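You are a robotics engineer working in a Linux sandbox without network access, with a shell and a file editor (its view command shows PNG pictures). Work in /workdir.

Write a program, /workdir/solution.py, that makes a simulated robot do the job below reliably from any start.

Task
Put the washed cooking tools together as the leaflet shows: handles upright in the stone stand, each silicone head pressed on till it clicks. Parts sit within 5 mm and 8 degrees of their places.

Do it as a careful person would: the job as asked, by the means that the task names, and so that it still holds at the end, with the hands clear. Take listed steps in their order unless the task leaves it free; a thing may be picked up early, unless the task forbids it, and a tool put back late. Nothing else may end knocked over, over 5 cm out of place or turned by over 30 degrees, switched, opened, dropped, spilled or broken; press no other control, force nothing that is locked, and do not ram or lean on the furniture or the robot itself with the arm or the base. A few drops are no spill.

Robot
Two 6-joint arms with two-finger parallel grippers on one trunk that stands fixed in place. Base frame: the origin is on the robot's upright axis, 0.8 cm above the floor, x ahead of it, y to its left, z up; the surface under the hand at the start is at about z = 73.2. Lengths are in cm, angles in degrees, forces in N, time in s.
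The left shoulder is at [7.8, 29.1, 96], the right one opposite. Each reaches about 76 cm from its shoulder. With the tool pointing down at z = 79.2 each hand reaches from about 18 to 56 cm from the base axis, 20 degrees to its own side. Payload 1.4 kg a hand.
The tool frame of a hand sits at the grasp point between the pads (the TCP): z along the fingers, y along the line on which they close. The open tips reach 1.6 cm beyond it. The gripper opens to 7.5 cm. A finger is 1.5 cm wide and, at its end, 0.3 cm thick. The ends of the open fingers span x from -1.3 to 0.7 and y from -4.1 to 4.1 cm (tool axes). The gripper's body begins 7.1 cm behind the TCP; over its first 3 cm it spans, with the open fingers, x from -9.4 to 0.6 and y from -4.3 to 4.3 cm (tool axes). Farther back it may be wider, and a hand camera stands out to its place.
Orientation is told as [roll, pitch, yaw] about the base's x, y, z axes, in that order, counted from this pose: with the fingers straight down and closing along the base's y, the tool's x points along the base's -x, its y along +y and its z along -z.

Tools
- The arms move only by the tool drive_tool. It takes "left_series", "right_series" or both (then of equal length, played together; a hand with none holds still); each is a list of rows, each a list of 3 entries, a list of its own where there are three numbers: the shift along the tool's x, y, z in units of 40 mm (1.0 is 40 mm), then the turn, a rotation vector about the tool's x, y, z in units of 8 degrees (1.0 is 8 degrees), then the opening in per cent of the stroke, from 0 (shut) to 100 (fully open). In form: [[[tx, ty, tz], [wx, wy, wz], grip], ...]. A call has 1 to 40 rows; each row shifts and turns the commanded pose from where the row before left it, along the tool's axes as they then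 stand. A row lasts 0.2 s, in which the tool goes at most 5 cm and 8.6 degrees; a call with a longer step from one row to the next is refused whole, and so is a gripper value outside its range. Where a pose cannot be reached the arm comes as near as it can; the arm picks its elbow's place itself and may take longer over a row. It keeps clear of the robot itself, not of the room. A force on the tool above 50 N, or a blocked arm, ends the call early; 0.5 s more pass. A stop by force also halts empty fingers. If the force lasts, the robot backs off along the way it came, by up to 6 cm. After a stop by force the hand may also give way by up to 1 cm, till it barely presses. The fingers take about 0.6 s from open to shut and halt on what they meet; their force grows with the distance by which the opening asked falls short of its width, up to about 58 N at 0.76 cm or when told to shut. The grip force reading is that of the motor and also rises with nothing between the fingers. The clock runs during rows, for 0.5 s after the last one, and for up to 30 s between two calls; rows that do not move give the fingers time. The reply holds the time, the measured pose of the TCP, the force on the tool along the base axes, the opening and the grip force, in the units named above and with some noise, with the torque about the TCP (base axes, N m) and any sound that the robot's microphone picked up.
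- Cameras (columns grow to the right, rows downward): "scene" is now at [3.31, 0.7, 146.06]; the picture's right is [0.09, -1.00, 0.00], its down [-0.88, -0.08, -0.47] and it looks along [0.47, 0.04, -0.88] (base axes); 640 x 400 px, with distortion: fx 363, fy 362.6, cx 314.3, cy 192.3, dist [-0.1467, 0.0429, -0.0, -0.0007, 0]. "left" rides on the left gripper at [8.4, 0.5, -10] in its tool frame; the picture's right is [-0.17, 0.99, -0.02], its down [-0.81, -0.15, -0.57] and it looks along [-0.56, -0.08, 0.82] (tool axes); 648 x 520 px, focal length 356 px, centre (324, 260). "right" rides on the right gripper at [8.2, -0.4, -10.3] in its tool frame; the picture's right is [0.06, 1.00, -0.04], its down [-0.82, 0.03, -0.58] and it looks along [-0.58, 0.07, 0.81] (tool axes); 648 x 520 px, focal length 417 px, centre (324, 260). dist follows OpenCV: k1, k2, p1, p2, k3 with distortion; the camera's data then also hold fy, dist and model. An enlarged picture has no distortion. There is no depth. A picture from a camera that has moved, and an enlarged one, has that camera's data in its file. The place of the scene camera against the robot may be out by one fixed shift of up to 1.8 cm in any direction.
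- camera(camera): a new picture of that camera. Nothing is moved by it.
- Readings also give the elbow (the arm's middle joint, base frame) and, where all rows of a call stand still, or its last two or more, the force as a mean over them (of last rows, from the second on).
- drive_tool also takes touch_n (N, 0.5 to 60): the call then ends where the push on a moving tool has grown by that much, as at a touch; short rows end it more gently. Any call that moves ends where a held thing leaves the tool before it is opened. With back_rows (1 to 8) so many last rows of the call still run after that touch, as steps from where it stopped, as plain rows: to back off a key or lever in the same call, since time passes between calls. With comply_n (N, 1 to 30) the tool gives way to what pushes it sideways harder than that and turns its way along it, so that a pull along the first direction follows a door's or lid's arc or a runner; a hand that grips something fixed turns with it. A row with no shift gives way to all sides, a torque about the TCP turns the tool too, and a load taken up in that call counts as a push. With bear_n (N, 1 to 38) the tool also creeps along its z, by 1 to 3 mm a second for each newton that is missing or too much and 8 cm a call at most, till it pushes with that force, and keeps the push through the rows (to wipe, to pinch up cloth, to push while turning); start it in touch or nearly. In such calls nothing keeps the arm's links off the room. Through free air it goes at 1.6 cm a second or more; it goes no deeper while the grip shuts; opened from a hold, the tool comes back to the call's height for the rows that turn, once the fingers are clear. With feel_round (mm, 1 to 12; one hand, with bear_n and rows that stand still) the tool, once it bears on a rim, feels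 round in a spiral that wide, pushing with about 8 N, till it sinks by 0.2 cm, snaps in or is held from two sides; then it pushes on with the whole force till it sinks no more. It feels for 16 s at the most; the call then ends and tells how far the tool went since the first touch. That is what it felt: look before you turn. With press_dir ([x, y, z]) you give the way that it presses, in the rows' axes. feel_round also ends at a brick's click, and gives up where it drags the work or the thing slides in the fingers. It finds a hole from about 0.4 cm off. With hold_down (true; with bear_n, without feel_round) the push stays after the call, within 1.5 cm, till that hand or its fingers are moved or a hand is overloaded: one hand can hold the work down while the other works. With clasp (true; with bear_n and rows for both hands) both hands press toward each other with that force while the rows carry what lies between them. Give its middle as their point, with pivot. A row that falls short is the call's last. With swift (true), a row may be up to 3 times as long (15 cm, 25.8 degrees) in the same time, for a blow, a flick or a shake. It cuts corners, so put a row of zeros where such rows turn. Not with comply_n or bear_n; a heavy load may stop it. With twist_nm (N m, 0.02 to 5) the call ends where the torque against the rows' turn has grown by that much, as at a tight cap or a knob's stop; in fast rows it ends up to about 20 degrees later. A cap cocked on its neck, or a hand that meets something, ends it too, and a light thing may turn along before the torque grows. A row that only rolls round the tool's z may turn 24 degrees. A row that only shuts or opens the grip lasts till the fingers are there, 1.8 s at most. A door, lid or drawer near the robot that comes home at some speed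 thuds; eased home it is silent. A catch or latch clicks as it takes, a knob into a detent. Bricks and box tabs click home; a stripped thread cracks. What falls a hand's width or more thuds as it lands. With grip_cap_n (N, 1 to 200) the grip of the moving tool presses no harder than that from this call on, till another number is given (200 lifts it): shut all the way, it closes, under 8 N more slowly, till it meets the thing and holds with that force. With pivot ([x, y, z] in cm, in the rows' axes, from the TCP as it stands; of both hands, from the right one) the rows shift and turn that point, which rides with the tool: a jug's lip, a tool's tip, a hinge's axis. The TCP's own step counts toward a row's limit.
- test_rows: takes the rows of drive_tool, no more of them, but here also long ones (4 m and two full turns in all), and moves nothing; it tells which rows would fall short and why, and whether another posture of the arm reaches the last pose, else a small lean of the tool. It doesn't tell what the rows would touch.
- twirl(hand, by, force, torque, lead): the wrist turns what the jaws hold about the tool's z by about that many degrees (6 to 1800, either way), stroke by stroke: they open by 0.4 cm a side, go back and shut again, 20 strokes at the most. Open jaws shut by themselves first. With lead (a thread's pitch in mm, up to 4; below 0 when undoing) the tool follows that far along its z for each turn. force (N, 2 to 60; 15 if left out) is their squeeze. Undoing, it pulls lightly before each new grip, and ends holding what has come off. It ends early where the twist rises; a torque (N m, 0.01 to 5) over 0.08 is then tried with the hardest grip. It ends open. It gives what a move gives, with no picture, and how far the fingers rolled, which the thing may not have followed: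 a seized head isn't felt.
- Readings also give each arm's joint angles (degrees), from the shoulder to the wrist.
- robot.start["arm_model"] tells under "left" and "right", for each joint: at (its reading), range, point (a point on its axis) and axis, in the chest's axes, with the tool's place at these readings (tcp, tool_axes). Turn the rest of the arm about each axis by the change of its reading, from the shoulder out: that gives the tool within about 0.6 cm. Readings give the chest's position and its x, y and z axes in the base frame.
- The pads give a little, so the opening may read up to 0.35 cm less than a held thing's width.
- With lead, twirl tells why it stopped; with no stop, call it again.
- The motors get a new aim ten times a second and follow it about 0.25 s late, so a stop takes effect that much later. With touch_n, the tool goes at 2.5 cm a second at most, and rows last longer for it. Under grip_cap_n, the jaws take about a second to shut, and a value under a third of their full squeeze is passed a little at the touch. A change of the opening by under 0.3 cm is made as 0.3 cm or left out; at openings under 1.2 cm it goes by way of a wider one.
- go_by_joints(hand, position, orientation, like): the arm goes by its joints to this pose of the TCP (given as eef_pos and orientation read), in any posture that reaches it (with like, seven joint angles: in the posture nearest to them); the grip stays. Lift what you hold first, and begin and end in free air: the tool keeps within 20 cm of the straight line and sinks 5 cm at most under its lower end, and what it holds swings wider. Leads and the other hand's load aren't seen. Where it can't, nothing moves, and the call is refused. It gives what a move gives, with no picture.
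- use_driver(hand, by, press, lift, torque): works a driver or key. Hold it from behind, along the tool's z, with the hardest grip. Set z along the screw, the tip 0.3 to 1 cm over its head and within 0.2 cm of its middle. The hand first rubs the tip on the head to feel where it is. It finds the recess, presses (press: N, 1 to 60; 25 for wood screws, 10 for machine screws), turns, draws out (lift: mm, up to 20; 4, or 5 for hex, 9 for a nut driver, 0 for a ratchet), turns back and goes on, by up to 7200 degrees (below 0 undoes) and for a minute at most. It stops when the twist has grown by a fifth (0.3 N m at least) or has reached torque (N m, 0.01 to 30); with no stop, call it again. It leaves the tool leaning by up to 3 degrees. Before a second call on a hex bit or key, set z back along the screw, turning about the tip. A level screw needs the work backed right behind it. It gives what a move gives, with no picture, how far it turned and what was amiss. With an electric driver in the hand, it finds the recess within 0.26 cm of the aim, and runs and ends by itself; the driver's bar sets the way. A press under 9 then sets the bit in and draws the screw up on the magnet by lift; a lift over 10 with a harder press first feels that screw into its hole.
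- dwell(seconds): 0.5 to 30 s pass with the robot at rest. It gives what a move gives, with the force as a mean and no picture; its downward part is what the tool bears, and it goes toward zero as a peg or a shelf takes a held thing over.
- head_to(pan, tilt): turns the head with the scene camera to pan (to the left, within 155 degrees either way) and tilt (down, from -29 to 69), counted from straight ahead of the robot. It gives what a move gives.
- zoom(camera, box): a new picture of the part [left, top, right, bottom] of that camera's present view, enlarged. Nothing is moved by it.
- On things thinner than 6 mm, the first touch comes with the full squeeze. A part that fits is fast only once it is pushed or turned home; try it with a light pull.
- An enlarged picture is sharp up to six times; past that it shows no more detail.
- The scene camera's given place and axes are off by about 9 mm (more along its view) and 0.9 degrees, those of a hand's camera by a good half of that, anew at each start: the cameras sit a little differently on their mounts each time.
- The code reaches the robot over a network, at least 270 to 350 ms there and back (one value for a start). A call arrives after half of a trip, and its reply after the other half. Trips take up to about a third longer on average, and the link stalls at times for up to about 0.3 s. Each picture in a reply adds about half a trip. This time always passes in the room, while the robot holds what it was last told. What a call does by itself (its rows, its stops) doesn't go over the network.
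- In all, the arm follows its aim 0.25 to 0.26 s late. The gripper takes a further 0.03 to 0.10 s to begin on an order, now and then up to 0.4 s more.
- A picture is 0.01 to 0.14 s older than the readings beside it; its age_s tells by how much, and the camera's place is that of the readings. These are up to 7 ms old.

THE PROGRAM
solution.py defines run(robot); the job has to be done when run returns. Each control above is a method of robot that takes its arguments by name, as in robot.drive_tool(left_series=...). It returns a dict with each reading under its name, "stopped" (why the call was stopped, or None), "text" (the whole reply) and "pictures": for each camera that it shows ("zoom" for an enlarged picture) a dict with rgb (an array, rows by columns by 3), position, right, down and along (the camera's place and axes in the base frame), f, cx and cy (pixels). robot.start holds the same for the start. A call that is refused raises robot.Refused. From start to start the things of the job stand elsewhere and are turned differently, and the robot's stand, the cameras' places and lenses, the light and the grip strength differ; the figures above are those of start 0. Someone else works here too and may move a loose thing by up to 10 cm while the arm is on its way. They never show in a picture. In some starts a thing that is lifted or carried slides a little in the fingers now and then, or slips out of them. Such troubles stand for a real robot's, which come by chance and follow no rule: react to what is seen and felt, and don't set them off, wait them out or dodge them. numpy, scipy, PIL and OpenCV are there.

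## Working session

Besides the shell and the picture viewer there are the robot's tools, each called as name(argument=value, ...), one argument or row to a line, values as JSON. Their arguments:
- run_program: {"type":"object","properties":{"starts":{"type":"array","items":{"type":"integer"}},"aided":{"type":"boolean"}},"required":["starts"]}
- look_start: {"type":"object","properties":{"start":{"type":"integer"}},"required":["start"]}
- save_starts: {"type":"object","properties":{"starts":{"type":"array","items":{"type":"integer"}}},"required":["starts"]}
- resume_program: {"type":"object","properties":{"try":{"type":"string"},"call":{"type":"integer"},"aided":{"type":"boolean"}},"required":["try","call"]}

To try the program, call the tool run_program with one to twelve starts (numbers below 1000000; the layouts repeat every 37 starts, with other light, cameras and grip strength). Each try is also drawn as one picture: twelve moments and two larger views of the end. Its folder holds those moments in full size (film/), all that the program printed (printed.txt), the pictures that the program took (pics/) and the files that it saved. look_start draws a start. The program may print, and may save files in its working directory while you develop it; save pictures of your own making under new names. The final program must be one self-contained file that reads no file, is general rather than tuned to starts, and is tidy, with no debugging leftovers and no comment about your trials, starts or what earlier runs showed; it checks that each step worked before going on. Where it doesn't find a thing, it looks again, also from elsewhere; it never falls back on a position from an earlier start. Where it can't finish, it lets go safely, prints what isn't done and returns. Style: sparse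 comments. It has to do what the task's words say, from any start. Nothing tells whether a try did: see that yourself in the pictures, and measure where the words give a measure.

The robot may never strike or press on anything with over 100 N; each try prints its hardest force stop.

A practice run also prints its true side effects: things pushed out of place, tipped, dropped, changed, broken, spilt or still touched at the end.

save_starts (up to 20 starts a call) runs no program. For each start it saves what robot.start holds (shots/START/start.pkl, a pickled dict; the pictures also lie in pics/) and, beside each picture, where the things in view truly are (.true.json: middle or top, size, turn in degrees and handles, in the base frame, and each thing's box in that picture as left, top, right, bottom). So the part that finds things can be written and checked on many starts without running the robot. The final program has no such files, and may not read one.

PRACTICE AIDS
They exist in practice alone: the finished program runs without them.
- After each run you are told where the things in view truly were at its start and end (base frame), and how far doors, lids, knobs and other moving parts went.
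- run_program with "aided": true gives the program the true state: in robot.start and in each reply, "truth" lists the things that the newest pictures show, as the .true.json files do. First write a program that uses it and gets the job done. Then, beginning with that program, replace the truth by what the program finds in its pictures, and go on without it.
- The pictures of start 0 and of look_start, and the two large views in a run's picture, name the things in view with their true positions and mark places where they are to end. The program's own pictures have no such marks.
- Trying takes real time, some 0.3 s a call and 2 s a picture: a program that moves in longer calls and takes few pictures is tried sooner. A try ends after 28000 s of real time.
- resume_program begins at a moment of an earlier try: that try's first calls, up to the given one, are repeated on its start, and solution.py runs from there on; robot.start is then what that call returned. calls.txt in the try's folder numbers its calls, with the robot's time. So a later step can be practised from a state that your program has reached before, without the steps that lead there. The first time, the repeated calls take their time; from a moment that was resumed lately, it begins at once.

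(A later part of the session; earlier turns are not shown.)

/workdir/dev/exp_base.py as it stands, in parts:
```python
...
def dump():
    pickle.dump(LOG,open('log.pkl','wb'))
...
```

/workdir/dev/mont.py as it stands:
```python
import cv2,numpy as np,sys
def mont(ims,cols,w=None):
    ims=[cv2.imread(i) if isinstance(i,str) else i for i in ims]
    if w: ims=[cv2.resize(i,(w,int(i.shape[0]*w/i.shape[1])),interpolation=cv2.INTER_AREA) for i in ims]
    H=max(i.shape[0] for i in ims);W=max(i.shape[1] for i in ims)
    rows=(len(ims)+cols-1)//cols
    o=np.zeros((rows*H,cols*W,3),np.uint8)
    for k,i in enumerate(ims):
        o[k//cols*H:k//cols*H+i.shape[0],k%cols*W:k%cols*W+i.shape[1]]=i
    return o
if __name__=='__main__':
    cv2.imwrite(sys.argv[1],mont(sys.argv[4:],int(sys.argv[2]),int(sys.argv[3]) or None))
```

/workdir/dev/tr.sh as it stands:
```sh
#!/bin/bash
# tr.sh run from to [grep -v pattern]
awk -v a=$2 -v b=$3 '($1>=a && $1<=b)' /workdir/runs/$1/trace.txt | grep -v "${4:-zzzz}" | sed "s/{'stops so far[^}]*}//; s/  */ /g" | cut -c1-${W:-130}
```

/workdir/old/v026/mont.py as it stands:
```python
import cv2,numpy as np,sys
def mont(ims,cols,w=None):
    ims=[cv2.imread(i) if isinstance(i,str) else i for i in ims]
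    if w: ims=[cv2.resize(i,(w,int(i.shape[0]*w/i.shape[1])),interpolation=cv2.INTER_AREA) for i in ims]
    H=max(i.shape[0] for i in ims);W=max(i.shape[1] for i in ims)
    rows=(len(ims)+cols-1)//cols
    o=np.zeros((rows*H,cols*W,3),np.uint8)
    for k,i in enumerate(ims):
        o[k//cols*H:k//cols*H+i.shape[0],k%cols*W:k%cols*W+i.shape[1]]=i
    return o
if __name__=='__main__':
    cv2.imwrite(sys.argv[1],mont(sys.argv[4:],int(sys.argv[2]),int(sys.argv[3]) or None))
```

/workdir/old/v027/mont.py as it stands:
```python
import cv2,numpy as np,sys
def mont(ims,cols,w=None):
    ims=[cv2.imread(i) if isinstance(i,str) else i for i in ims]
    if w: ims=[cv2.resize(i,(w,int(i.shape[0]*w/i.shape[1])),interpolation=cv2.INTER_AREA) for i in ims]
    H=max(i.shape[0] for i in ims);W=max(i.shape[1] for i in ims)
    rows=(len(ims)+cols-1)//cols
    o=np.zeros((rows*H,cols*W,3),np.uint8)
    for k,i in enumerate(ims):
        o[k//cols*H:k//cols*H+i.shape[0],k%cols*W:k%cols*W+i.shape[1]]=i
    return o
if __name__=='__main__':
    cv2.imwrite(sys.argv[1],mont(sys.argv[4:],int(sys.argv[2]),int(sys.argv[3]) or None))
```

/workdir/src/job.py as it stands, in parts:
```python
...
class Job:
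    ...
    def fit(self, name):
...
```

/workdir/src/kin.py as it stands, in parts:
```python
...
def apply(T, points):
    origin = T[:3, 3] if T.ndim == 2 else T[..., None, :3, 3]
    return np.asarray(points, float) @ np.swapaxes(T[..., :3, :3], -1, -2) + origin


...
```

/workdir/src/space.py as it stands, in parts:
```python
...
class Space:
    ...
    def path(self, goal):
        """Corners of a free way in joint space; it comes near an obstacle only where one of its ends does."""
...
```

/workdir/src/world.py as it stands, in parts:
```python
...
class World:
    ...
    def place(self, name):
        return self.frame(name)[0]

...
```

```bash
cd /workdir && W=200 sh dev/tr.sh 027_start85 352 440 "AT \|LEAN\|fit [pgybs]\|fit handle [123]" | cut -c1-170; ls runs/027_start85/fits | grep -i "handle4" | awk -F_ '$1>=191 && $1<=440' | tr '\n' ' '
```

```text
 352 570 . r 8 [ 45.1 -16.5 93.6] lag [-0.08 -0.17 -0.12 0.4 0.29 0.09] F [2.0, 0.1, -1.9] g 2.65 
 355 570 MISS handle 3 [0.01 0.01 0.04] [-0.4 0.1 0.3] doubt 0.028
 355 570 PICK handle 4
 356 577 . l 17 [31.2 41.9 99.8] lag [-0.21 -0.03 -0.37 0.59 0.15 0.36] F [1.0, 0.6, -1.2] g 7.45 GAP 8.1 6.0@16 6.0 
 357 580 . r 11 [ 31. -41.9 100. ] lag [-0.43 0.21 -0.15 0.2 -0.63 -0.7 ] F [1.7, -0.9, 1.0] g 2.65 GAP 2.7 2.7@0 6.3 
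 358 580 fit handle 4 s109:0.63 S4
 358 580 fit handle 4 s108:0.73 S17
 358 580 fit handle 4 s117:0.61 S5
 358 580 TROUBLE not where it was: handle 4
 358 580 WITHDRAW
 358 580 CATCH_UP
 362 580 FIND_PARTS ['handle 4']
 368 595 . r 12 [ 40.3 -13. 91.7] lag [-0.11 0.3 -0.16 -0.01 -0.6 0.2 ] F [1.2, -0.4, 2.2] g 7.49 GAP 6.4 4.6@11 4.6 
 370 598 . r 10 [37.1 2.2 92. ] lag [-0.17 0.18 0.04 -0.08 0.11 -0.07] F [3.3, 3.7, 1.3] g 7.49 GAP 3.7 3.7@0 5.9 
 372 606 . r 30 [43.3 -2.6 91.5] lag [-0. 0.06 0.13 -0.11 0.27 -0.15] F [-0.2, 0.5, 1.9] g 7.49 GAP 5.9 4.9@29 4.9 
 373 606 fit handle 4 s117:0.77 s70:0.83 r136:0.79 r144:0.84 r160:0.72 S13
 373 606 PICK handle 4
 374 614 . r 26 [ 30.9 -42.1 100. ] lag [ 0.03 -0.29 0.24 -0.34 -0.2 0.13] F [3.3, -2.1, 2.2] g 7.49 GAP 5.3 3.2@5 6.3 
 375 614 fit handle 4 s122:0.78 S1
 375 614 fit handle 4 s116:0.77 S1
 376 617 . r 2 [ 30.9 -42.1 100. ] lag [ 0.05 -0.01 0. -0.06 -0.26 0.15] F [1.9, 0.0, 1.1] g 3.39 
 376 617 TAKE right handle 4 w9.3/90d
 377 622 . r 20 [46.8 -6.6 81.2] lag [-0.14 0.51 0.02 -0.01 -0.12 -0.3 ] F [0.4, -0.6, 1.9] g 3.39 GAP 6.3 3.1@12 4.3 
 379 622 fit handle 4 r164:0.88 s150:0.78 S7
 379 622 TROUBLE the right arm does not reach
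 379 622 WITHDRAW
 379 622 CATCH_UP
 383 622 fit handle 4 s106:0.62 s61:0.51 s104:0.56 S11
 383 622 fit handle 4 s95:0.73 s60:0.62 s92:0.73 S6
 383 622 fit handle 4 s99:0.69 s58:0.67 s89:0.73 S23
 383 622 PICK handle 4
 384 631 . r 20 [ 30.8 -41.9 100.1] lag [-0.31 0.51 -0.19 -0.27 -0.5 -0.01] F [3.4, -1.3, 3.3] g 3.39 GAP 5.0 5.0@0 6.3 
 385 631 fit handle 4 s111:0.64 S3
 385 631 fit handle 4 s112:0.66 S7
 385 631 fit handle 4 s118:0.76 S17
 386 634 . l 2 [31.1 42. 99.9] lag [-0.1 -0.05 -0.28 0.52 0.19 0.18] F [1.1, 0.1, -1.2] g 2.69 
 386 634 TAKE left handle 4 t6.0/75d
 388 641 TROUBLE stopped in row 21 (left hand): the force on the tool passed its limit at 59 N (the readings are from after the stop)
 388 641 . l 21 [41.5 -4.8 76. ] lag [ 0.02 -0.02 -0.06 0.17 0.04 0. ] F [-0.5, 2.0, 1.7] g 2.69 GAP 6.1 -0.9@20 -0.9 
 388 641 WITHDRAW
 389 643 . l 7 [41.5 -4.9 81.8] lag [-0.01 -0.49 0.12 0.46 0.1 0.04] F [0.2, 0.3, -2.5] g 2.69 
 389 643 CATCH_UP
 393 643 fit handle 4 s49:0.85 s47:0.86 s48:0.83 S6
 393 643 PICK handle 4
 394 652 . l 19 [31.1 42. 99.8] lag [-0.03 -0.23 -0.26 0.46 0.22 -0.22] F [-1.7, -1.4, -2.2] g 2.69 GAP 7.2 6.0@18 6.0 
 395 652 fit handle 4 s120:0.77 S1
 395 652 fit handle 4 s116:0.76 S0
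 396 655 . r 2 [ 30.8 -41.9 100.1] lag [-0.37 0.4 -0.11 -0.33 -0.63 -0.06] F [0.4, -0.1, -0.4] g 2.69 
 396 655 TAKE right handle 4 t12.0/75d
 397 661 . r 23 [45.4 -2.1 76.5] lag [-0.22 0.55 -1.03 0.49 0.33 0.4 ] F [-3.1, -6.7, 2.7] g 2.69 GAP 6.4 1.2@22 1.2 
 399 661 fit handle 4 r165:0.30 s30:0.41 S12
 399 661 fit handle 4 r152:0.73 s0:0.00 S25
 399 661 fit handle 4 r158:0.67 s34:0.57 S12
 399 661 TROUBLE the right arm does not reach
 399 661 WITHDRAW
 400 664 . r 7 [45. -2.2 82. ] lag [-0.29 -0.54 -0.38 -0. -0.05 -0.15] F [2.3, 2.6, -1.3] g 2.69 
 400 664 CATCH_UP
 404 664 fit handle 4 S0
 404 664 PICK handle 4
 405 673 . r 18 [ 30.8 -41.9 100.2] lag [-0.57 0.51 -0.04 -0.37 -1.09 -0.54] F [3.8, -1.1, 1.7] g 2.69 GAP 6.3 5.1@6 6.3 
 406 673 fit handle 4 s88:0.22 S1
 406 673 fit handle 4 s111:0.79 S43
 407 676 . l 2 [31.1 42. 99.8] lag [ 0.03 -0.17 -0.21 0.46 0.25 -0.16] F [-1.2, -1.3, -2.1] g 2.69 
 407 676 TAKE left handle 4 t9.0/75d
 408 681 . l 20 [43.5 -2.3 75.8] lag [-0.01 0.41 -0.42 0.67 0.64 -0.05] F [-10.6, 15.2, 16.3] g 2.69 GAP 6.1 -0.1@19 -0.1 
 410 681 fit handle 4 l162:0.33 s146:0.75 S5
 410 681 fit handle 4 l163:0.64 s153:0.74 S29
 410 681 fit handle 4 l166:0.25 s148:0.70 S19
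 410 681 TROUBLE not where it was: handle 4
 410 681 WITHDRAW
 411 685 . l 8 [43.5 -2.3 81.8] lag [ 0.08 -0.13 -0.01 0.31 0.28 0.12] F [0.7, -1.1, -2.8] g 2.69 
 411 685 CATCH_UP
 415 685 FIND_PARTS ['handle 4']
 416 692 . l 19 [31.2 41.9 99.8] lag [-0.23 -0.1 -0.29 0.58 0.1 -0.6 ] F [2.8, 0.7, 1.4] g 2.69 GAP 6.8 6.0@18 6.0 
 422 702 . r 11 [ 37.4 -14.6 91.4] lag [-0.11 0.62 -0.42 -0.27 -0.89 0.13] F [-0.9, -0.3, 2.3] g 7.49 GAP 6.4 6.4@0 7.3 
 424 705 . r 9 [41. -1.7 92.2] lag [-0.46 0.69 -1.14 0.57 -0.1 0.14] F [-4.4, -3.5, -1.7] g 7.49 
 426 713 . r 31 [45.2 -8. 92.3] lag [-0.34 0.06 -0.35 0.06 0.19 -0.61] F [0.7, 1.9, 0.5] g 7.49 GAP 6.5 4.9@21 5.7 
 427 713 fit handle 4 s122:0.92 s72:0.89 r135:0.95 r133:0.98 r152:0.94 S9
 427 713 PICK handle 4
 428 720 . r 24 [ 30.8 -41.9 100.1] lag [-0.32 0.42 -0.15 -0.4 -0.62 0.27] F [1.8, -1.7, 1.6] g 7.49 GAP 5.2 3.2@3 6.3 
 429 720 fit handle 4 s119:0.91 S0
 430 723 . r 2 [ 30.8 -41.9 100.1] lag [-0.41 0.44 -0.24 -0.23 -0.71 0.27] F [-1.6, 0.7, -1.4] g 3.39 
 430 723 TAKE right handle 4 w5.8/75u
 431 728 . r 19 [48.2 -5.5 80.4] lag [-0.14 0.14 -0.35 -0.08 0.02 -0.48] F [0.5, 0.2, 1.7] g 3.39 GAP 6.3 3.9@15 4.3 
 433 728 fit handle 4 r168:1.00 s156:0.87 S6
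 434 731 . r 3 [48.5 -5.2 81.2] lag [-0.2 -0.18 -0.29 0.05 -0.41 0. ] F [-2.5, -2.3, -0.7] g 3.39 
 435 733 . r 6 [49. -4.4 77.6] lag [-0.24 -0.03 -0.08 -0.53 -0.4 0.15] F [-7.5, -4.3, 1.5] g 3.39 
 437 733 fit handle 4 r166:1.00 s139:0.87 S7
 438 736 . r 3 [48.9 -4.3 77. ] lag [-0.1 0.52 -0.96 0.24 -0.13 0.14] F [0.4, 0.2, 2.0] g 3.39 
 439 737 . r 2 [49. -4.3 76.3] lag [-0.1 0.3 -0.91 0.03 -0.32 0.26] F [-6.0, -3.6, 1.0] g 3.39 
 440 738 . r 3 [49.3 -4. 75.7] lag [-0.18 -0.01 -0.27 -0.11 -0.4 0.39] F [-6.5, -3.6, 1.5] g 3.39 
0203_handle4.jpg 0250_handle4.jpg 0326_handle4.jpg 0358_handle4.jpg 0373_handle4.jpg 0375_handle4.jpg 0379_handle4.jpg 0383_handle4.jpg 0385_handle4.jpg 0393_handle4.jpg 0395_handle4.jpg 0399_handle4.jpg 0406_handle4.jpg 0410_handle4.jpg 0427_handle4.jpg 0429_handle4.jpg 0433_handle4.jpg 0437_handle4.jpg 
```

```bash
cd /workdir && cd runs/027_start85/fits && python /workdir/dev/mont.py /workdir/view/m.jpg 1 1680 0373_handle4.jpg 0427_handle4.jpg && python /workdir/dev/mont.py /workdir/view/m2.jpg 2 840 0379_handle4.jpg 0385_handle4.jpg 0399_handle4.jpg 0410_handle4.jpg; cat /workdir/src/find.py
```

```text
from rig import *

# ---- Finding things ----

FLAT = turn(AHEAD, 90)
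# Places on the leaflet's face, in mm from its top left corner.
STEP_ICONS = [(295, 35), (397, 35), (93, 161), (195, 161)]
FINISHED_ROW = [(230, 186), (250, 189), (270, 192), (290, 198)]


def on_level(world, view, pixels, height):
    lens = world.eye(view)[0]
    rays = view.rays(pixels) @ lens[:3, :3].T
    return lens[:3, 3] + rays * (height - lens[2, 3]) / np.minimum(rays[..., 2:], -0.01)


def fair_fit(world, views, name):
    """The fit to all views, or to all but one in which the thing does not stand out."""
    fit = Fit(world, views, name)
    if len(fit.sights) < 3 or min(fit.qualities) > 0.5:
        return fit
    fewer = Fit(world, [view for view in views if view is not fit.sights[np.argmin(fit.qualities)].view], name)
    fewer.quality -= 0.1
    return fewer if min(fewer.qualities) > 0.75 else fit


def measure(world, views, name, least=0.65, share=0.0):
    fit = fair_fit(world, views, name)
    good = fit.quality >= least and fit.share >= share
    if good:
        fit.accept()
    return good


def crowded(world, name, T):
    """Whether a part at this pose would lie inside another thing."""
    others = world.boxes(other for other in world.holder if other not in (name, "board"))
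    return name in PARTS and (box_gaps(carry(T, SHAPES[name].spheres[::3] * world.scale), others) < -0.2).mean() > 0.3


def best_fit(world, views, name, guesses, cm, degrees, least, holder=None):
    """Tries each guess and puts the thing where it fits best, if that is good enough."""
    trial, tried = copy.deepcopy(world), []
    for guess in guesses:
        trial.put(name, guess, cm, degrees, holder)
        fit = Fit(trial, views, name)
        score = fit.quality * ramp(fit.count, -100, 60) - 0.002 * fit.surprise
        if score >= least:
            tried.append((score, guess @ nudge(fit.gain[trial.index[name]] @ fit.d)))
    tried = [(score, T) for score, T in tried if holder or not crowded(world, name, T)]
    if tried:
        world.put(name, max(tried, key=lambda entry: entry[0])[1], cm, degrees, holder)
    return bool(tried)


def stand_guesses(world, view):
    """Poses at which four dark spots lie evenly in a row on grey."""
    plain = cv2.morphologyEx(view.rgb, cv2.MORPH_CLOSE, np.ones((int(view.f / 22) | 1,) * 2))
    dark = (view.rgb.mean(2) < 0.6 * plain.mean(2)) & (likeness(plain, chroma(plain) / 2, "grey") > 0.5)
    _, _, stats, centres = cv2.connectedComponentsWithStats(np.uint8(dark))
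    spots = on_level(world, view, centres[1:][stats[1:, 4] > (view.f / 140) ** 2], TABLE_GUESS + STAND_HEIGHT)
    rows = []
    for a, b in itertools.combinations(spots, 2):
        if 0.82 < norm(a - b) / (3 * PITCH) < 1.18:
            miss = max(norm(spots - a - (b - a) * share).min() for share in (1 / 3, 2 / 3))
            rows.append((miss, pose(turn(UP, np.degrees(np.arctan2(*(b - a)[1::-1])) % 180 - 180), (a + b) / 2)))
    return [T for miss, T in sorted(rows, key=lambda row: row[0])[:8] if miss < 0.8]


def balance_white(world, view):
    top = np.array([[x, y, 0] for x in np.linspace(-13, 13, 14) for y in (-2.4, 2.4)]) * world.scale
    pixels = view.project(apply(inv(world.eye(view)[0]) @ world.place("stand"), top))
    world.cast[view.camera][:] = np.median(chroma(sample(view.rgb, pixels[None])[0]), 0) - [0.02, 0.05]


def scan(world, views, name, turns, places, reach):
    """Slides a thing's outline, turned in each way, about each place; gives poses, the best first."""
    shape, found = SHAPES[name], []
    size = np.diag([world.size(shape)] * 3 + [1])
    backs = [inv(world.eye(view)[0]) for view in views]
    seen = np.array([apply(back, places) for back in backs])
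    room = np.array([(view.size / 2 - abs(view.project(p) - view.size / 2)).min(1) / view.f * p[:, 2].clip(0)
                     for view, p in zip(views, seen)])
    for n, view in enumerate(views):
        mine = np.flatnonzero((room.argmax(0) == n) & (room[n] > 0))
        if not len(mine):
            continue
        maps = EdgeMaps(view, shape.colour, max(1, round(view.f / np.median(seen[n, mine, 2]) * shape.grain)))
        for i, R in itertools.product(mine, turns):
            M = backs[n] @ pose(R, places[i]) @ size
            points, normals = shape.contour(view, M)
            few = thin_out(normals, 48)
            if len(few) > 30:
                scores, shifts = maps.slide(view.project(apply(M, points[few])), normals[few], reach * view.f / M[2, 3])
                square = scores.reshape(-1, round(len(scores) ** 0.5))
                peaks = np.flatnonzero((square >= cv2.dilate(square, np.ones((9, 9)))) & (square > 0.15))
                peaks = peaks[np.argsort(-scores[peaks])[:4]]
                spots = on_level(world, view, view.project(seen[n, i]) + shifts[peaks], places[i][2])
                found += [(score, pose(R, spot)) for score, spot in zip(scores[peaks], spots)]
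    return sorted(found, key=lambda entry: -entry[0])


def grid(xs, ys, height):
    return np.array([[x, y, height] for x in xs for y in ys], float)


def distinct(found, count):
    kept = []
    for _, T in found[:400]:
        if len(kept) < count and all(cm > 1.5 or degrees > 25 for cm, degrees in (apart(T, other) for other in kept)):
            kept.append(T)
    return kept


def spot_leaflet(world, view):
    places = grid((62, 74, 86), range(-30, 31, 15), world.table + SHEET[0, 2])
    found = scan(world, [view], "leaflet", turn(UP, np.arange(-130, -49, 4)), places, 9)
    return best_fit(world, [view], "leaflet", distinct(found, 8), [1.5, 1.5, 0.1], [0.5, 0.1, 4], 0.45)


def read_leaflet(world, view):
    """The heads in the order of the steps 3 to 6, and in their order along the finished stand."""
    corners = view.project(apply(inv(world.eye(view)[0]) @ world.place("leaflet"), SHEET))
    flatten = cv2.getPerspectiveTransform(np.float32(corners), np.float32((SQUARE[:, :2] + 1) * [210, 141]))
    sheet = cv2.warpPerspective(view.rgb, flatten, (420, 282))
    cast = np.median(chroma(sheet).reshape(-1, 2), 0)
    strength, orders = norm(chroma(sheet) - cast).clip(0, 0.6), list(itertools.permutations(HEADS))
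    likes = {name: cv2.blur(likeness(sheet, cast, name) * strength, (13, 25)) for name in HEADS}
    return [max(orders, key=lambda order: sum(likes[name][y, x] for name, (x, y) in zip(order, spots)))
            for spots in (STEP_ICONS, FINISHED_ROW)]


def spot_board(world, views, near):
    places = grid(near[0] + [-6, 6], near[1] + [-6, 6], world.table + BOARD_HEIGHT * world.scale)
    found = scan(world, views[:3], "board", turn(UP, np.arange(0, 90, 3)), places, 7)
    if best_fit(world, views, "board", distinct(found, 5), [0.7, 0.7, 0.1], [0.1, 0.1, 3], 0.5):
        measure(world, views, "board", 0.5)


def spot_parts(world, views, names, xs, ys):
    """Rough poses of parts of one kind, from their outlines."""
    shape, yaws = SHAPES[names[0]], turn(UP, np.arange(0, 360, 15))
    if names[0] in HANDLES:
        found = scan(world, views, names[0], turn(UP, np.arange(0, 180, 3)) @ FLAT, grid(xs, ys, world.table + 2), 7)
    else:
        lying = np.concatenate([yaws @ FLAT, yaws @ FLAT @ turn(UP, 90)])
        found = scan(world, views, names[0], lying, grid(xs, ys, world.table + 1.6), 7)
        found += scan(world, views, names[0], yaws[:12], grid(xs, ys, world.table + 1 + shape.length / 2), 7)
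    found.sort(key=lambda entry: -entry[0])
    for name in names:
        free = [(score, T) for score, T in found[:600] if not crowded(world, name, T)]
        guesses = [T @ pose(turn(LEFT, flip)) for T in distinct(free, 14) for flip in (0, 180)[:1 + (T[2, 2] < 0.5)]]
        best_fit(world, views, name, guesses, 0.5, [4, 4, 10], 0.45)


def pin_down(world, views, name):
    """Refines a rough pose from several sides, trying each end and each face up, level first and then aslant."""
    T = world.place(name)
    if T[2, 2] > 0.7:
        upright = pose(turn(UP, np.degrees(np.arctan2(T[1, 0], T[0, 0]))), T[:3, 3])
        rounds, degrees = [upright @ pose(turn(UP, np.arange(0, 180, 30)))], [1.5, 1.5, 12]
    else:
        level = pose(turn(UP, np.degrees(np.arctan2(T[0, 2], -T[1, 2]))) @ FLAT, T[:3, 3])
        rolls, degrees = ((0, 90), [4, 3, 2]) if name in HANDLES else (range(0, 180, 30), [7, 6, 12])
        rounds = [[level @ pose(turn(AHEAD, slant) @ turn(LEFT, flip) @ turn(UP, roll), LEFT * abs(slant) / 12)
                   for slant in slants for flip in (0, 180) for roll in rolls] for slants in ((0,), (-40, -17, 17, 40))]
    if not any(best_fit(world, views, name, guesses, 0.8, degrees, 0.4) and measure(world, views, name, 0.65, 0.45)
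               for guesses in rounds):
        world.forget(name)
```

View /workdir/view/m.jpg

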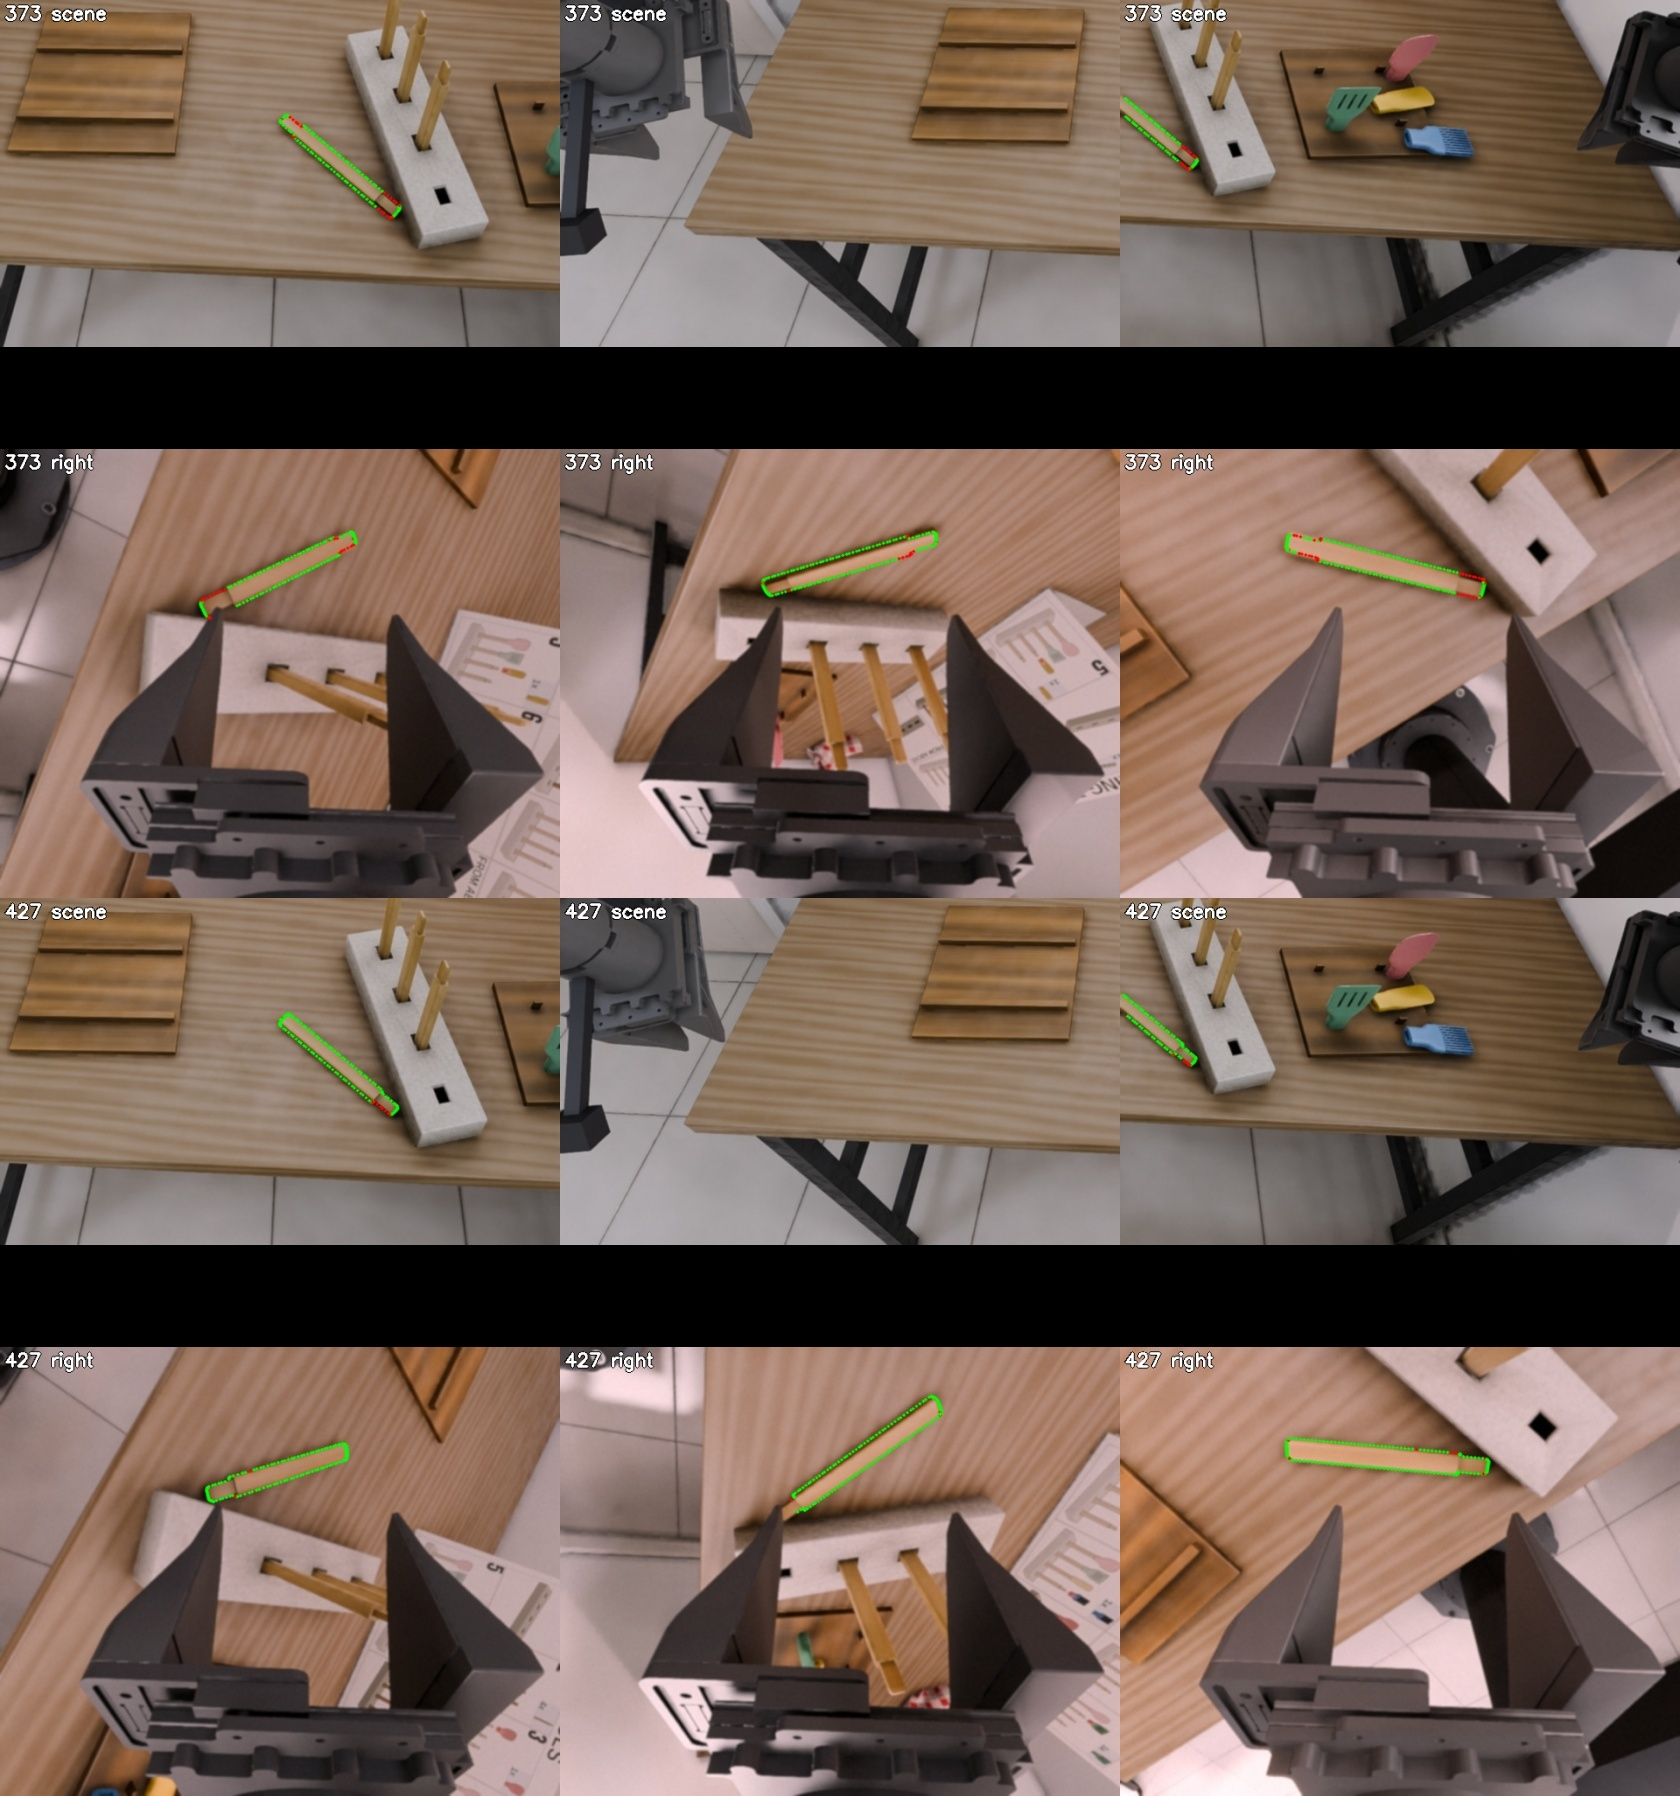

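```bash
cd /workdir && cat src/world.py
```

```text
from view import *

# ---- What is known: one Kalman filter over the robot's errors and the things' poses ----

SLACK = np.diag([0.1, 0.1, 0.1, 0.25, 0.25, 0.25]) ** 2
LINK_SHARES = np.vstack([np.linspace(np.eye(7)[a], np.eye(7)[b], n) for a, b, n in ((1, 2, 5), (3, 4, 7), (5, 6, 3))])
LINK_RADII = np.array([5, 4.5, 4.5, 4.5, 5.5, 5, 4.2, 3.8, 3.8, 3.8, 3.8, 4.4, 3.6, 3.6, 3.6])[:, None]


class World:
    def __init__(self, start):
        self.value, self.index, self.P = {}, {}, np.zeros((0, 0))
        self.holder, self.joints, self.opening, self.gripped = {}, {}, {}, {}
        self.cast = {camera: np.zeros(2) for camera in ("scene", *SIDE)}
        self.assume("scale", np.ones(1), np.diag([0.05]) ** 2)
        self.assume("scene", np.eye(4), spread([1.2, 1.2, 1.8], 0.8))
        for hand in SIDE:
            mount = inv(read_pose(start, hand)) @ camera_pose(start["pictures"][hand])
            self.assume((hand, "eye"), mount, spread(0.4, 0.35))
            self.assume((hand, "offset"), np.zeros(6), np.diag([0.7, 0.7, 0.7, 2.3, 2.3, 2.8]) ** 2)
            self.assume((hand, "base"), np.zeros(3), np.eye(3))
            self.assume((hand, "sag"), np.array([0.035, 0.08]), np.diag([0.04, 0.25]) ** 2)
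            self.assume((hand, "slack"), np.zeros(6), SLACK)
            self.joints[hand], self.opening[hand] = ik(hand, read_pose(start, hand)), start[hand + "_gripper_width"]

    def assume(self, key, value, covariance):
        if key not in self.index:
            self.index[key] = slice(len(self.P), len(self.P) + len(covariance))
            self.P = block_diag(self.P, covariance)
        at = self.index[key]
        self.value[key], self.P[at], self.P[:, at] = value, 0.0, 0.0
        self.P[at, at] = covariance

    def put(self, name, T, cm, degrees, holder=None, pivot=np.eye(4)):
        """Takes a thing to be at a pose on its holder, give or take so much along and about the pivot's axes."""
        self.holder[name] = holder
        self.assume(name, T, spread(cm, degrees, pivot))

    def blur(self, key, covariance):
        self.P[self.index[key], self.index[key]] += covariance

    def read(self, reply):
        for hand in SIDE:
            q, at = ik(hand, read_pose(reply, hand)), self.index[hand, "slack"]
            kept = np.exp(-norm(q - self.joints[hand]) / 60)
            self.value[hand, "slack"] = self.value[hand, "slack"] * kept
            self.P[at] *= kept
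            self.P[:, at] *= kept
            self.blur((hand, "slack"), SLACK * (1 - kept ** 2))
            self.joints[hand], self.opening[hand] = q, reply[hand + "_gripper_width"]

    @property
    def scale(self):
        return self.value["scale"][0]

    @property
    def table(self):
        return self.value["stand"][2, 3] - STAND_HEIGHT * self.scale

    def size(self, shape):
        return self.scale if shape.scaled else 1.0

    def shape(self, name, view):
        """What a hand or thing looks like in a view: silicone gives in the grip."""
        if name in SIDE:
            return Fingers(view.opening[name])
        shape, hand = copy.copy(SHAPES[name]), self.holder[name]
        if name in HEADS and hand in SIDE:
            squash = np.clip(1 - (view.opening[hand] + 0.13) / (0.97 * self.gripped[hand]), 0, 1 / 3)
            shape.vertices = shape.vertices * (1 - squash * self.value[name][1, :3] ** 2)
        return shape

    def joint_error(self, hand, q, fresh=True):
        """True less read joint angles, and how they depend on the state."""
        terms = {"offset": np.eye(6), "slack": np.eye(6) * fresh,
                 "sag": weight_torques(hand, q)[:, None] * np.repeat(np.eye(2), 3, 0)}
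        J = np.zeros((6, len(self.P)))
        for key, term in terms.items():
            J[:, self.index[hand, key]] = term
        return sum(term @ self.value[hand, key] for key, term in terms.items()), J

    def frame(self, name, view=None):
        """Pose of a hand or thing, and how it depends on the state."""
        if name in SIDE:
            q = (view or self).joints[name]
            error, J = self.joint_error(name, q, norm(q - self.joints[name]) < 2)
            J = jacobian(name, q + error, -self.value[name, "base"]) @ J
            J[:3, self.index[name, "base"]] = np.eye(3)
            return shift(self.value[name, "base"]) @ fk(name, q + error), J
        if name is None:
            return np.eye(4), np.zeros((6, len(self.P)))
        return self.mounted(name, *self.frame(self.holder[name], view))

    def mounted(self, key, T, J):
        J[:, self.index[key]] = adjoint(T @ self.value[key])
        return T @ self.value[key], J

    def eye(self, view):
        if view.camera in SIDE:
            return self.mounted((view.camera, "eye"), *self.frame(view.camera, view))
        return self.mounted("scene", view.nominal, np.zeros((6, len(self.P))))

    def place(self, name):
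        return self.frame(name)[0]

    def doubt(self, name, other, point):
        """The level direction in which a point is least sure between two things, as long as the deviation."""
        J = (adjoint(shift(-point)) @ (self.frame(name)[1] - self.frame(other)[1]))[:2]
        variances, directions = np.linalg.eigh(J @ self.P @ J.T)
        return np.append(directions[:, 1], 0) * np.sqrt(variances[1])

    def hand_to(self, name, holder):
        """From now on the thing moves with that hand or thing, or with none."""
        (T, J), (base, base_J), at = self.frame(name), self.frame(holder), self.index[name]
        F = np.eye(len(self.P))
        F[at] = adjoint(inv(T)) @ (J - base_J)
        self.value[name], self.holder[name], self.P = inv(base) @ T, holder, F @ self.P @ F.T

    def forget(self, name):
        for rider in [thing for thing, holder in self.holder.items() if holder == name]:
            self.forget(rider)
        self.holder.pop(name, None)

    def lying(self):
        return [name for name, holder in self.holder.items() if holder not in SIDE]

    def held(self, hand):
        return next((name for name, holder in self.holder.items() if holder == hand), None)

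    def correct(self, step):
        for key, at in self.index.items():
            if self.value[key].ndim == 1:
                self.value[key] = self.value[key] + step[at]
                continue
            self.value[key], A = self.value[key] @ nudge(step[at]), adjoint(inv(nudge(step[at])))
            self.P[at] = A @ self.P[at]
            self.P[:, at] = self.P[:, at] @ A.T

    def gripper(self, hand, opening=None):
        return gripper_spheres(self.opening[hand] if opening is None else opening, self.value[hand, "eye"][:3, 3])

    def reach(self, hand, T):
        """Joint readings at which the tool truly has these poses, but for sag and slack."""
        return ik(hand, shift(-self.value[hand, "base"]) @ T) - self.value[hand, "offset"]

    def spheres(self, hand, q, on_tool):
        points, _, T = links(hand, q + self.value[hand, "offset"])
        centres = LINK_SHARES @ points
        arm = np.concatenate([centres, np.broadcast_to(LINK_RADII, centres.shape[:-1] + (1,))], -1)
        return np.concatenate([arm, carry(T, on_tool)], -2) + np.append(self.value[hand, "base"], 0)

    def boxes(self, names):
        """Poses and half sizes of these things' boxes."""
        poses, halves = [np.zeros((0, 4, 4))], [np.zeros((0, 3))]
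        for name in names:
            boxes = SHAPES[name].boxes * self.size(SHAPES[name])
            poses.append(self.place(name) @ shift(boxes[:, 0]))
            halves.append(boxes[:, 1])
        return np.concatenate(poses), np.concatenate(halves)


def hidden(lens, points, spheres, boxes):
    """Which points a sphere or box hides from the lens."""
    rays, centres = points - lens, spheres[:, :3] - lens
    along, lengths = rays @ centres.T, dot(rays, rays)[:, None]
    t = np.clip(along / lengths, 0, 1)
    behind = (dot(centres, centres) - 2 * t * along + t * t * lengths < (spheres[:, 3] + 0.25) ** 2).any(1)
    back, halves = inv(boxes[0]), boxes[1][:, None] + 0.08
    origin = apply(back, lens[None])
    way = apply(back, points) - origin + 1e-9
    near, far = (-np.sign(way) * halves - origin) / way, (np.sign(way) * halves - origin) / way
    return behind | (near.max(2).clip(0) < far.min(2).clip(None, 1)).any(0)


class Sight:
    """A thing's outline in one view, as it depends on seven corrections: shift, turn and size."""

    def __init__(self, world, view, name):
        self.view, self.shape = view, world.shape(name, view)
        (self.lens, lens_J), (T, J) = world.eye(view), world.frame(name, view)
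        self.M, self.size = inv(self.lens) @ T, world.size(self.shape)
        self.B = np.vstack([adjoint(inv(T)) @ (J - lens_J), np.eye(1, len(world.P)) * self.shape.scaled])
        self.noise = block_diag(spread(0.02, 0.15), (0.01 if isinstance(self.shape, Part) else 0.003) ** 2)
        if view.camera in SIDE and norm(view.joints[view.camera] - world.joints[view.camera]) >= 2:
            A = adjoint(inv(T)) @ jacobian(view.camera, view.joints[view.camera])
            self.noise[:6, :6] += A @ SLACK @ A.T
        self.spheres = np.vstack([world.spheres(hand, view.joints[hand], world.gripper(hand, view.opening[hand])[
            2 * len(FINGER_SPHERES) * (hand == name):-5 if hand == view.camera else None]) for hand in SIDE])
        self.boxes = world.boxes(thing for thing in world.holder if thing not in (name, "board", "leaflet"))
        self.trace(np.zeros(7))

    def trace(self, d):
        M, size = self.M @ nudge(d), self.size + d[6]
        points, normals = self.shape.contour(self.view, M @ np.diag([size, size, size, 1]))
        few = thin_out(normals, min(170, len(normals) // 2))
        keep = few[~hidden(self.lens[:3, 3], apply(self.lens @ M, points[few] * size), self.spheres, self.boxes)]
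        self.points, self.normals, self.at, self.whole = points[keep], normals[keep], d.copy(), len(few)
        arms = self.points @ M[:3, :3].T
        seen = arms * size + M[:3, 3]
        moves = np.concatenate([np.broadcast_to(self.M[:3, :3].T, (len(keep), 3, 3)),
                                np.cross(M[:3, :3].T, arms[:, None] * size), arms[:, None]], 1)
        self.pixels, self.zoom = self.view.project(seen), self.view.f / seen[:, 2]
        self.D = (moves[..., :2] - moves[..., 2:] * (seen[:, :2] / seen[:, 2:])[:, None]) * self.zoom[:, None, None]
        self.A = dot(self.D, self.normals[:, None])

    def sweep(self, C):
        """Coarse search over the outline's shift and its likeliest change of form; gives offsets and their grain."""
        mean = self.D.mean(0)
        root = np.linalg.cholesky(C)
        form = np.einsum("nkc,kj->ncj", self.D - mean, root).reshape(-1, 7)
        _, sizes, modes = np.linalg.svd(form / np.sqrt(len(self.D)), full_matrices=False)
        mode = root @ modes[0]
        rest = mean.T @ (C - np.outer(mode, mode)) @ mean + np.eye(2)
        reach = min(3.5 * np.sqrt(np.linalg.eigvalsh(rest)[1]), 250)
        shrink = int(np.clip(max(reach / 30, min(sizes[1], self.zoom.mean() / 4)), 2, 8))
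        maps, few, best = EdgeMaps(self.view, self.shape.colour, shrink), slice(None, None, len(self.D) // 70 + 1), []
        count = int(min(3 * sizes[0] / shrink, 8))
        for amount in np.arange(-count, count + 1) * 3 / max(count, 1):
            moved = np.einsum("nkc,k->nc", self.D, mode * amount)
            scores, shifts = maps.slide((self.pixels + moved)[few], self.normals[few], reach)
            scores = scores - 0.006 * (amount ** 2 + dot(shifts @ inv(rest), shifts))
            best.append((scores.max(), dot(moved + shifts[scores.argmax()], self.normals)))
        return max(best, key=lambda found: found[0])[1], shrink


class Fit:
    """The pose of one thing that best suits its outlines in some views."""

    def __init__(self, world, views, name, rounds=5):
        self.world, self.quality, self.qualities, self.surprise = world, 0.0, [], 0.0
        sights = [Sight(world, view, name) for view in views]
        self.sights = [s for s in sights if len(s.points) >= 20]
        self.count = sum(len(s.points) for s in self.sights)
        self.share = self.count / (1 + sum(s.whole for s in sights))
        if not self.sights:
            return
        self.B = np.vstack([s.B for s in self.sights])
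        self.S = self.B @ world.P @ self.B.T + block_diag(*[s.noise for s in self.sights])
        self.slots = [slice(7 * i, 7 * i + 7) for i in range(len(self.sights))]
        self.d, self.C = np.zeros(len(self.S)), self.S
        grains = [self.locate(s, at) for s, at in zip(self.sights, self.slots)]
        for n in range(rounds):
            self.refine([3 * grain * 0.6 ** n for grain in grains])
        self.surprise, self.gain = self.d @ inv(self.S) @ self.d, world.P @ self.B.T @ inv(self.S)
        self.quality = np.average(self.qualities, weights=[len(s.points) + 1 for s in self.sights])

    def locate(self, s, at):
        if self.d[at].any():
            s.trace(self.d[at])
        if len(s.points) < 10 or dot(s.A @ self.C[at, at], s.A).max() < 6:
            return 2
        offsets, grain = s.sweep(self.C[at, at])
        H, g, weight = np.zeros_like(self.S), np.zeros(len(self.S)), 10 / len(offsets) / grain ** 2
        H[at, at], g[at] = weight * s.A.T @ s.A, weight * s.A.T @ offsets
        self.C = inv(inv(self.C) + H)
        self.d = self.d + self.C @ g
        return grain

    def refine(self, reaches):
        found, self.qualities = [], [0.0] * len(self.sights)
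        for n, (s, at, reach) in enumerate(zip(self.sights, self.slots, reaches)):
            s.trace(self.d[at])
            if len(s.points) >= 10:
                sigma = np.hypot(0.5, 0.025 * s.zoom)
                offsets, clear = s.view.edges(s.shape.colour, s.pixels, s.normals, max(reach, 3.5 * sigma.mean(), 3))
                found.append((n, s, at, offsets + s.A @ s.at, clear, sigma, np.maximum(sigma, reach / 5)))
        for _ in range(3):
            H, g = inv(self.S), np.zeros(len(self.S))
            for n, s, at, target, clear, sigma, width in found:
                miss = target - s.A @ self.d[at]
                weights = clear / (1 + (miss / width / 3) ** 2) ** 2 / width ** 2 * min(1, 40 / len(miss))
                H[at, at] += s.A.T @ (s.A * weights[:, None])
                g[at] += s.A.T @ (weights * target)
                s.agreement = ramp(clear, 0.1, 0.5) * ramp(abs(miss) / sigma, 3.5, 2)
                self.qualities[n] = s.agreement.mean()
            self.C = inv(H)
            self.d = self.C @ g

    def accept(self):
        P = self.world.P - self.gain @ (self.S - self.C) @ self.gain.T
        self.world.P = (P + P.T) / 2
        self.world.correct(self.gain @ self.d)
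```

```bash
cd /workdir && cat > dev/c1.py <<'E'
"""replay a run; pickle the inputs of each pin_down after the survey, and print the lying part's height at each accept"""
import sys,pickle,os,copy
own='/workdir/old/v'+sys.argv[1][:3];sys.path[:0]=[own]
import job,scout,find,wrap,numpy as np
from job import *
p0=scout.pin_down;cases=[]
def pd(world,views,name):
    w=copy.deepcopy(world);p0(world,views,name);cases.append((w,views,name,world.place(name) if name in world.holder else None))
scout.pin_down=pd
A=Fit.accept
def acc(fit):
    A(fit);w=fit.world;n=fit.name
    if n==sys.argv[3] and not w.holder[n]: T=w.place(n);print(n,T[:3,3].round(2),'axis',T[:3,2].round(2),'ground %.2f'%(apply(T,SHAPES[n].vertices*w.scale)[:,2].min()-w.table),'q %.2f'%fit.quality,len(fit.sights))
Fit.accept=acc
os.makedirs('/workdir/view/rp',exist_ok=True)
wrap.go(None,'/workdir/view/rp',f'/workdir/runs/{sys.argv[1]}/log.pkl',int(sys.argv[2]),False)
pickle.dump(cases[8:],open(f'/workdir/view/pd_{sys.argv[1]}.pkl','wb'))
E
OMP_NUM_THREADS=1 python dev/c1.py 027_start85 430 "handle 4"
```

```text
handle 4 [61.03 17.41 75.98] axis [-1.    0.09 -0.03] ground 1.30 q 0.96 5
handle 4 [60.97 17.38 75.97] axis [-1.    0.09 -0.03] ground 1.28 q 0.99 1
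handle 4 [60.94 17.3  76.15] axis [-1.    0.09 -0.03] ground 1.49 q 0.98 1
handle 4 [60.86 17.28 76.26] axis [-1.    0.09 -0.02] ground 1.66 q 0.97 2
handle 4 [60.87 17.27 76.27] axis [-1.    0.09 -0.03] ground 1.67 q 0.97 2
Setback: stopped in row 9 (right hand): the held thing left the tool
handle 4 [47.82 -4.95 74.53] axis [0.67 0.74 0.01] ground -0.02 q 0.68 5
handle 4 [48.13 -5.21 74.25] axis [0.64 0.77 0.05] ground -0.64 q 0.69 1
handle 4 [48.61 -5.11 73.59] axis [0.63 0.77 0.09] ground -1.73 q 0.78 1
Setback: not where it was: handle 4
handle 4 [47.92 -4.93 74.34] axis [0.66 0.75 0.05] ground -0.60 q 0.78 5
handle 4 [47.94 -4.97 74.29] axis [0.66 0.75 0.04] ground -0.53 q 0.77 1
handle 4 [47.77 -4.87 74.72] axis [0.68 0.73 0.  ] ground 0.22 q 0.83 2
Setback: the right arm does not reach
handle 4 [48.72 -5.4  73.05] axis [0.58 0.79 0.19] ground -3.12 q 0.70 3
handle 4 [48.95 -5.36 72.59] axis [0.54 0.79 0.3 ] ground -4.71 q 0.76 1
Setback: stopped in row 21 (left hand): the force on the tool passed its limit at 59 N (the readings are from after the stop)
handle 4 [48.83 -5.34 72.67] axis [0.48 0.8  0.35] ground -5.09 q 0.85 3
handle 4 [48.87 -5.39 72.65] axis [0.48 0.8  0.36] ground -5.23 q 0.76 1
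handle 4 [50.14 -6.1  72.8 ] axis [0.44 0.88 0.18] ground -3.46 q 0.65 2
Setback: the right arm does not reach
handle 4 [49.04 -5.33 72.5 ] axis [0.57 0.79 0.23] ground -4.18 q 0.79 1
Setback: not where it was: handle 4
handle 4 [47.87 -4.94 74.42] axis [-0.67 -0.74 -0.01] ground -0.09 q 0.94 5
handle 4 [47.88 -4.94 74.42] axis [-0.67 -0.74 -0.01] ground -0.09 q 0.91 1
calls 431 pics 186 robot 723.4 real 64 cpu 64
```

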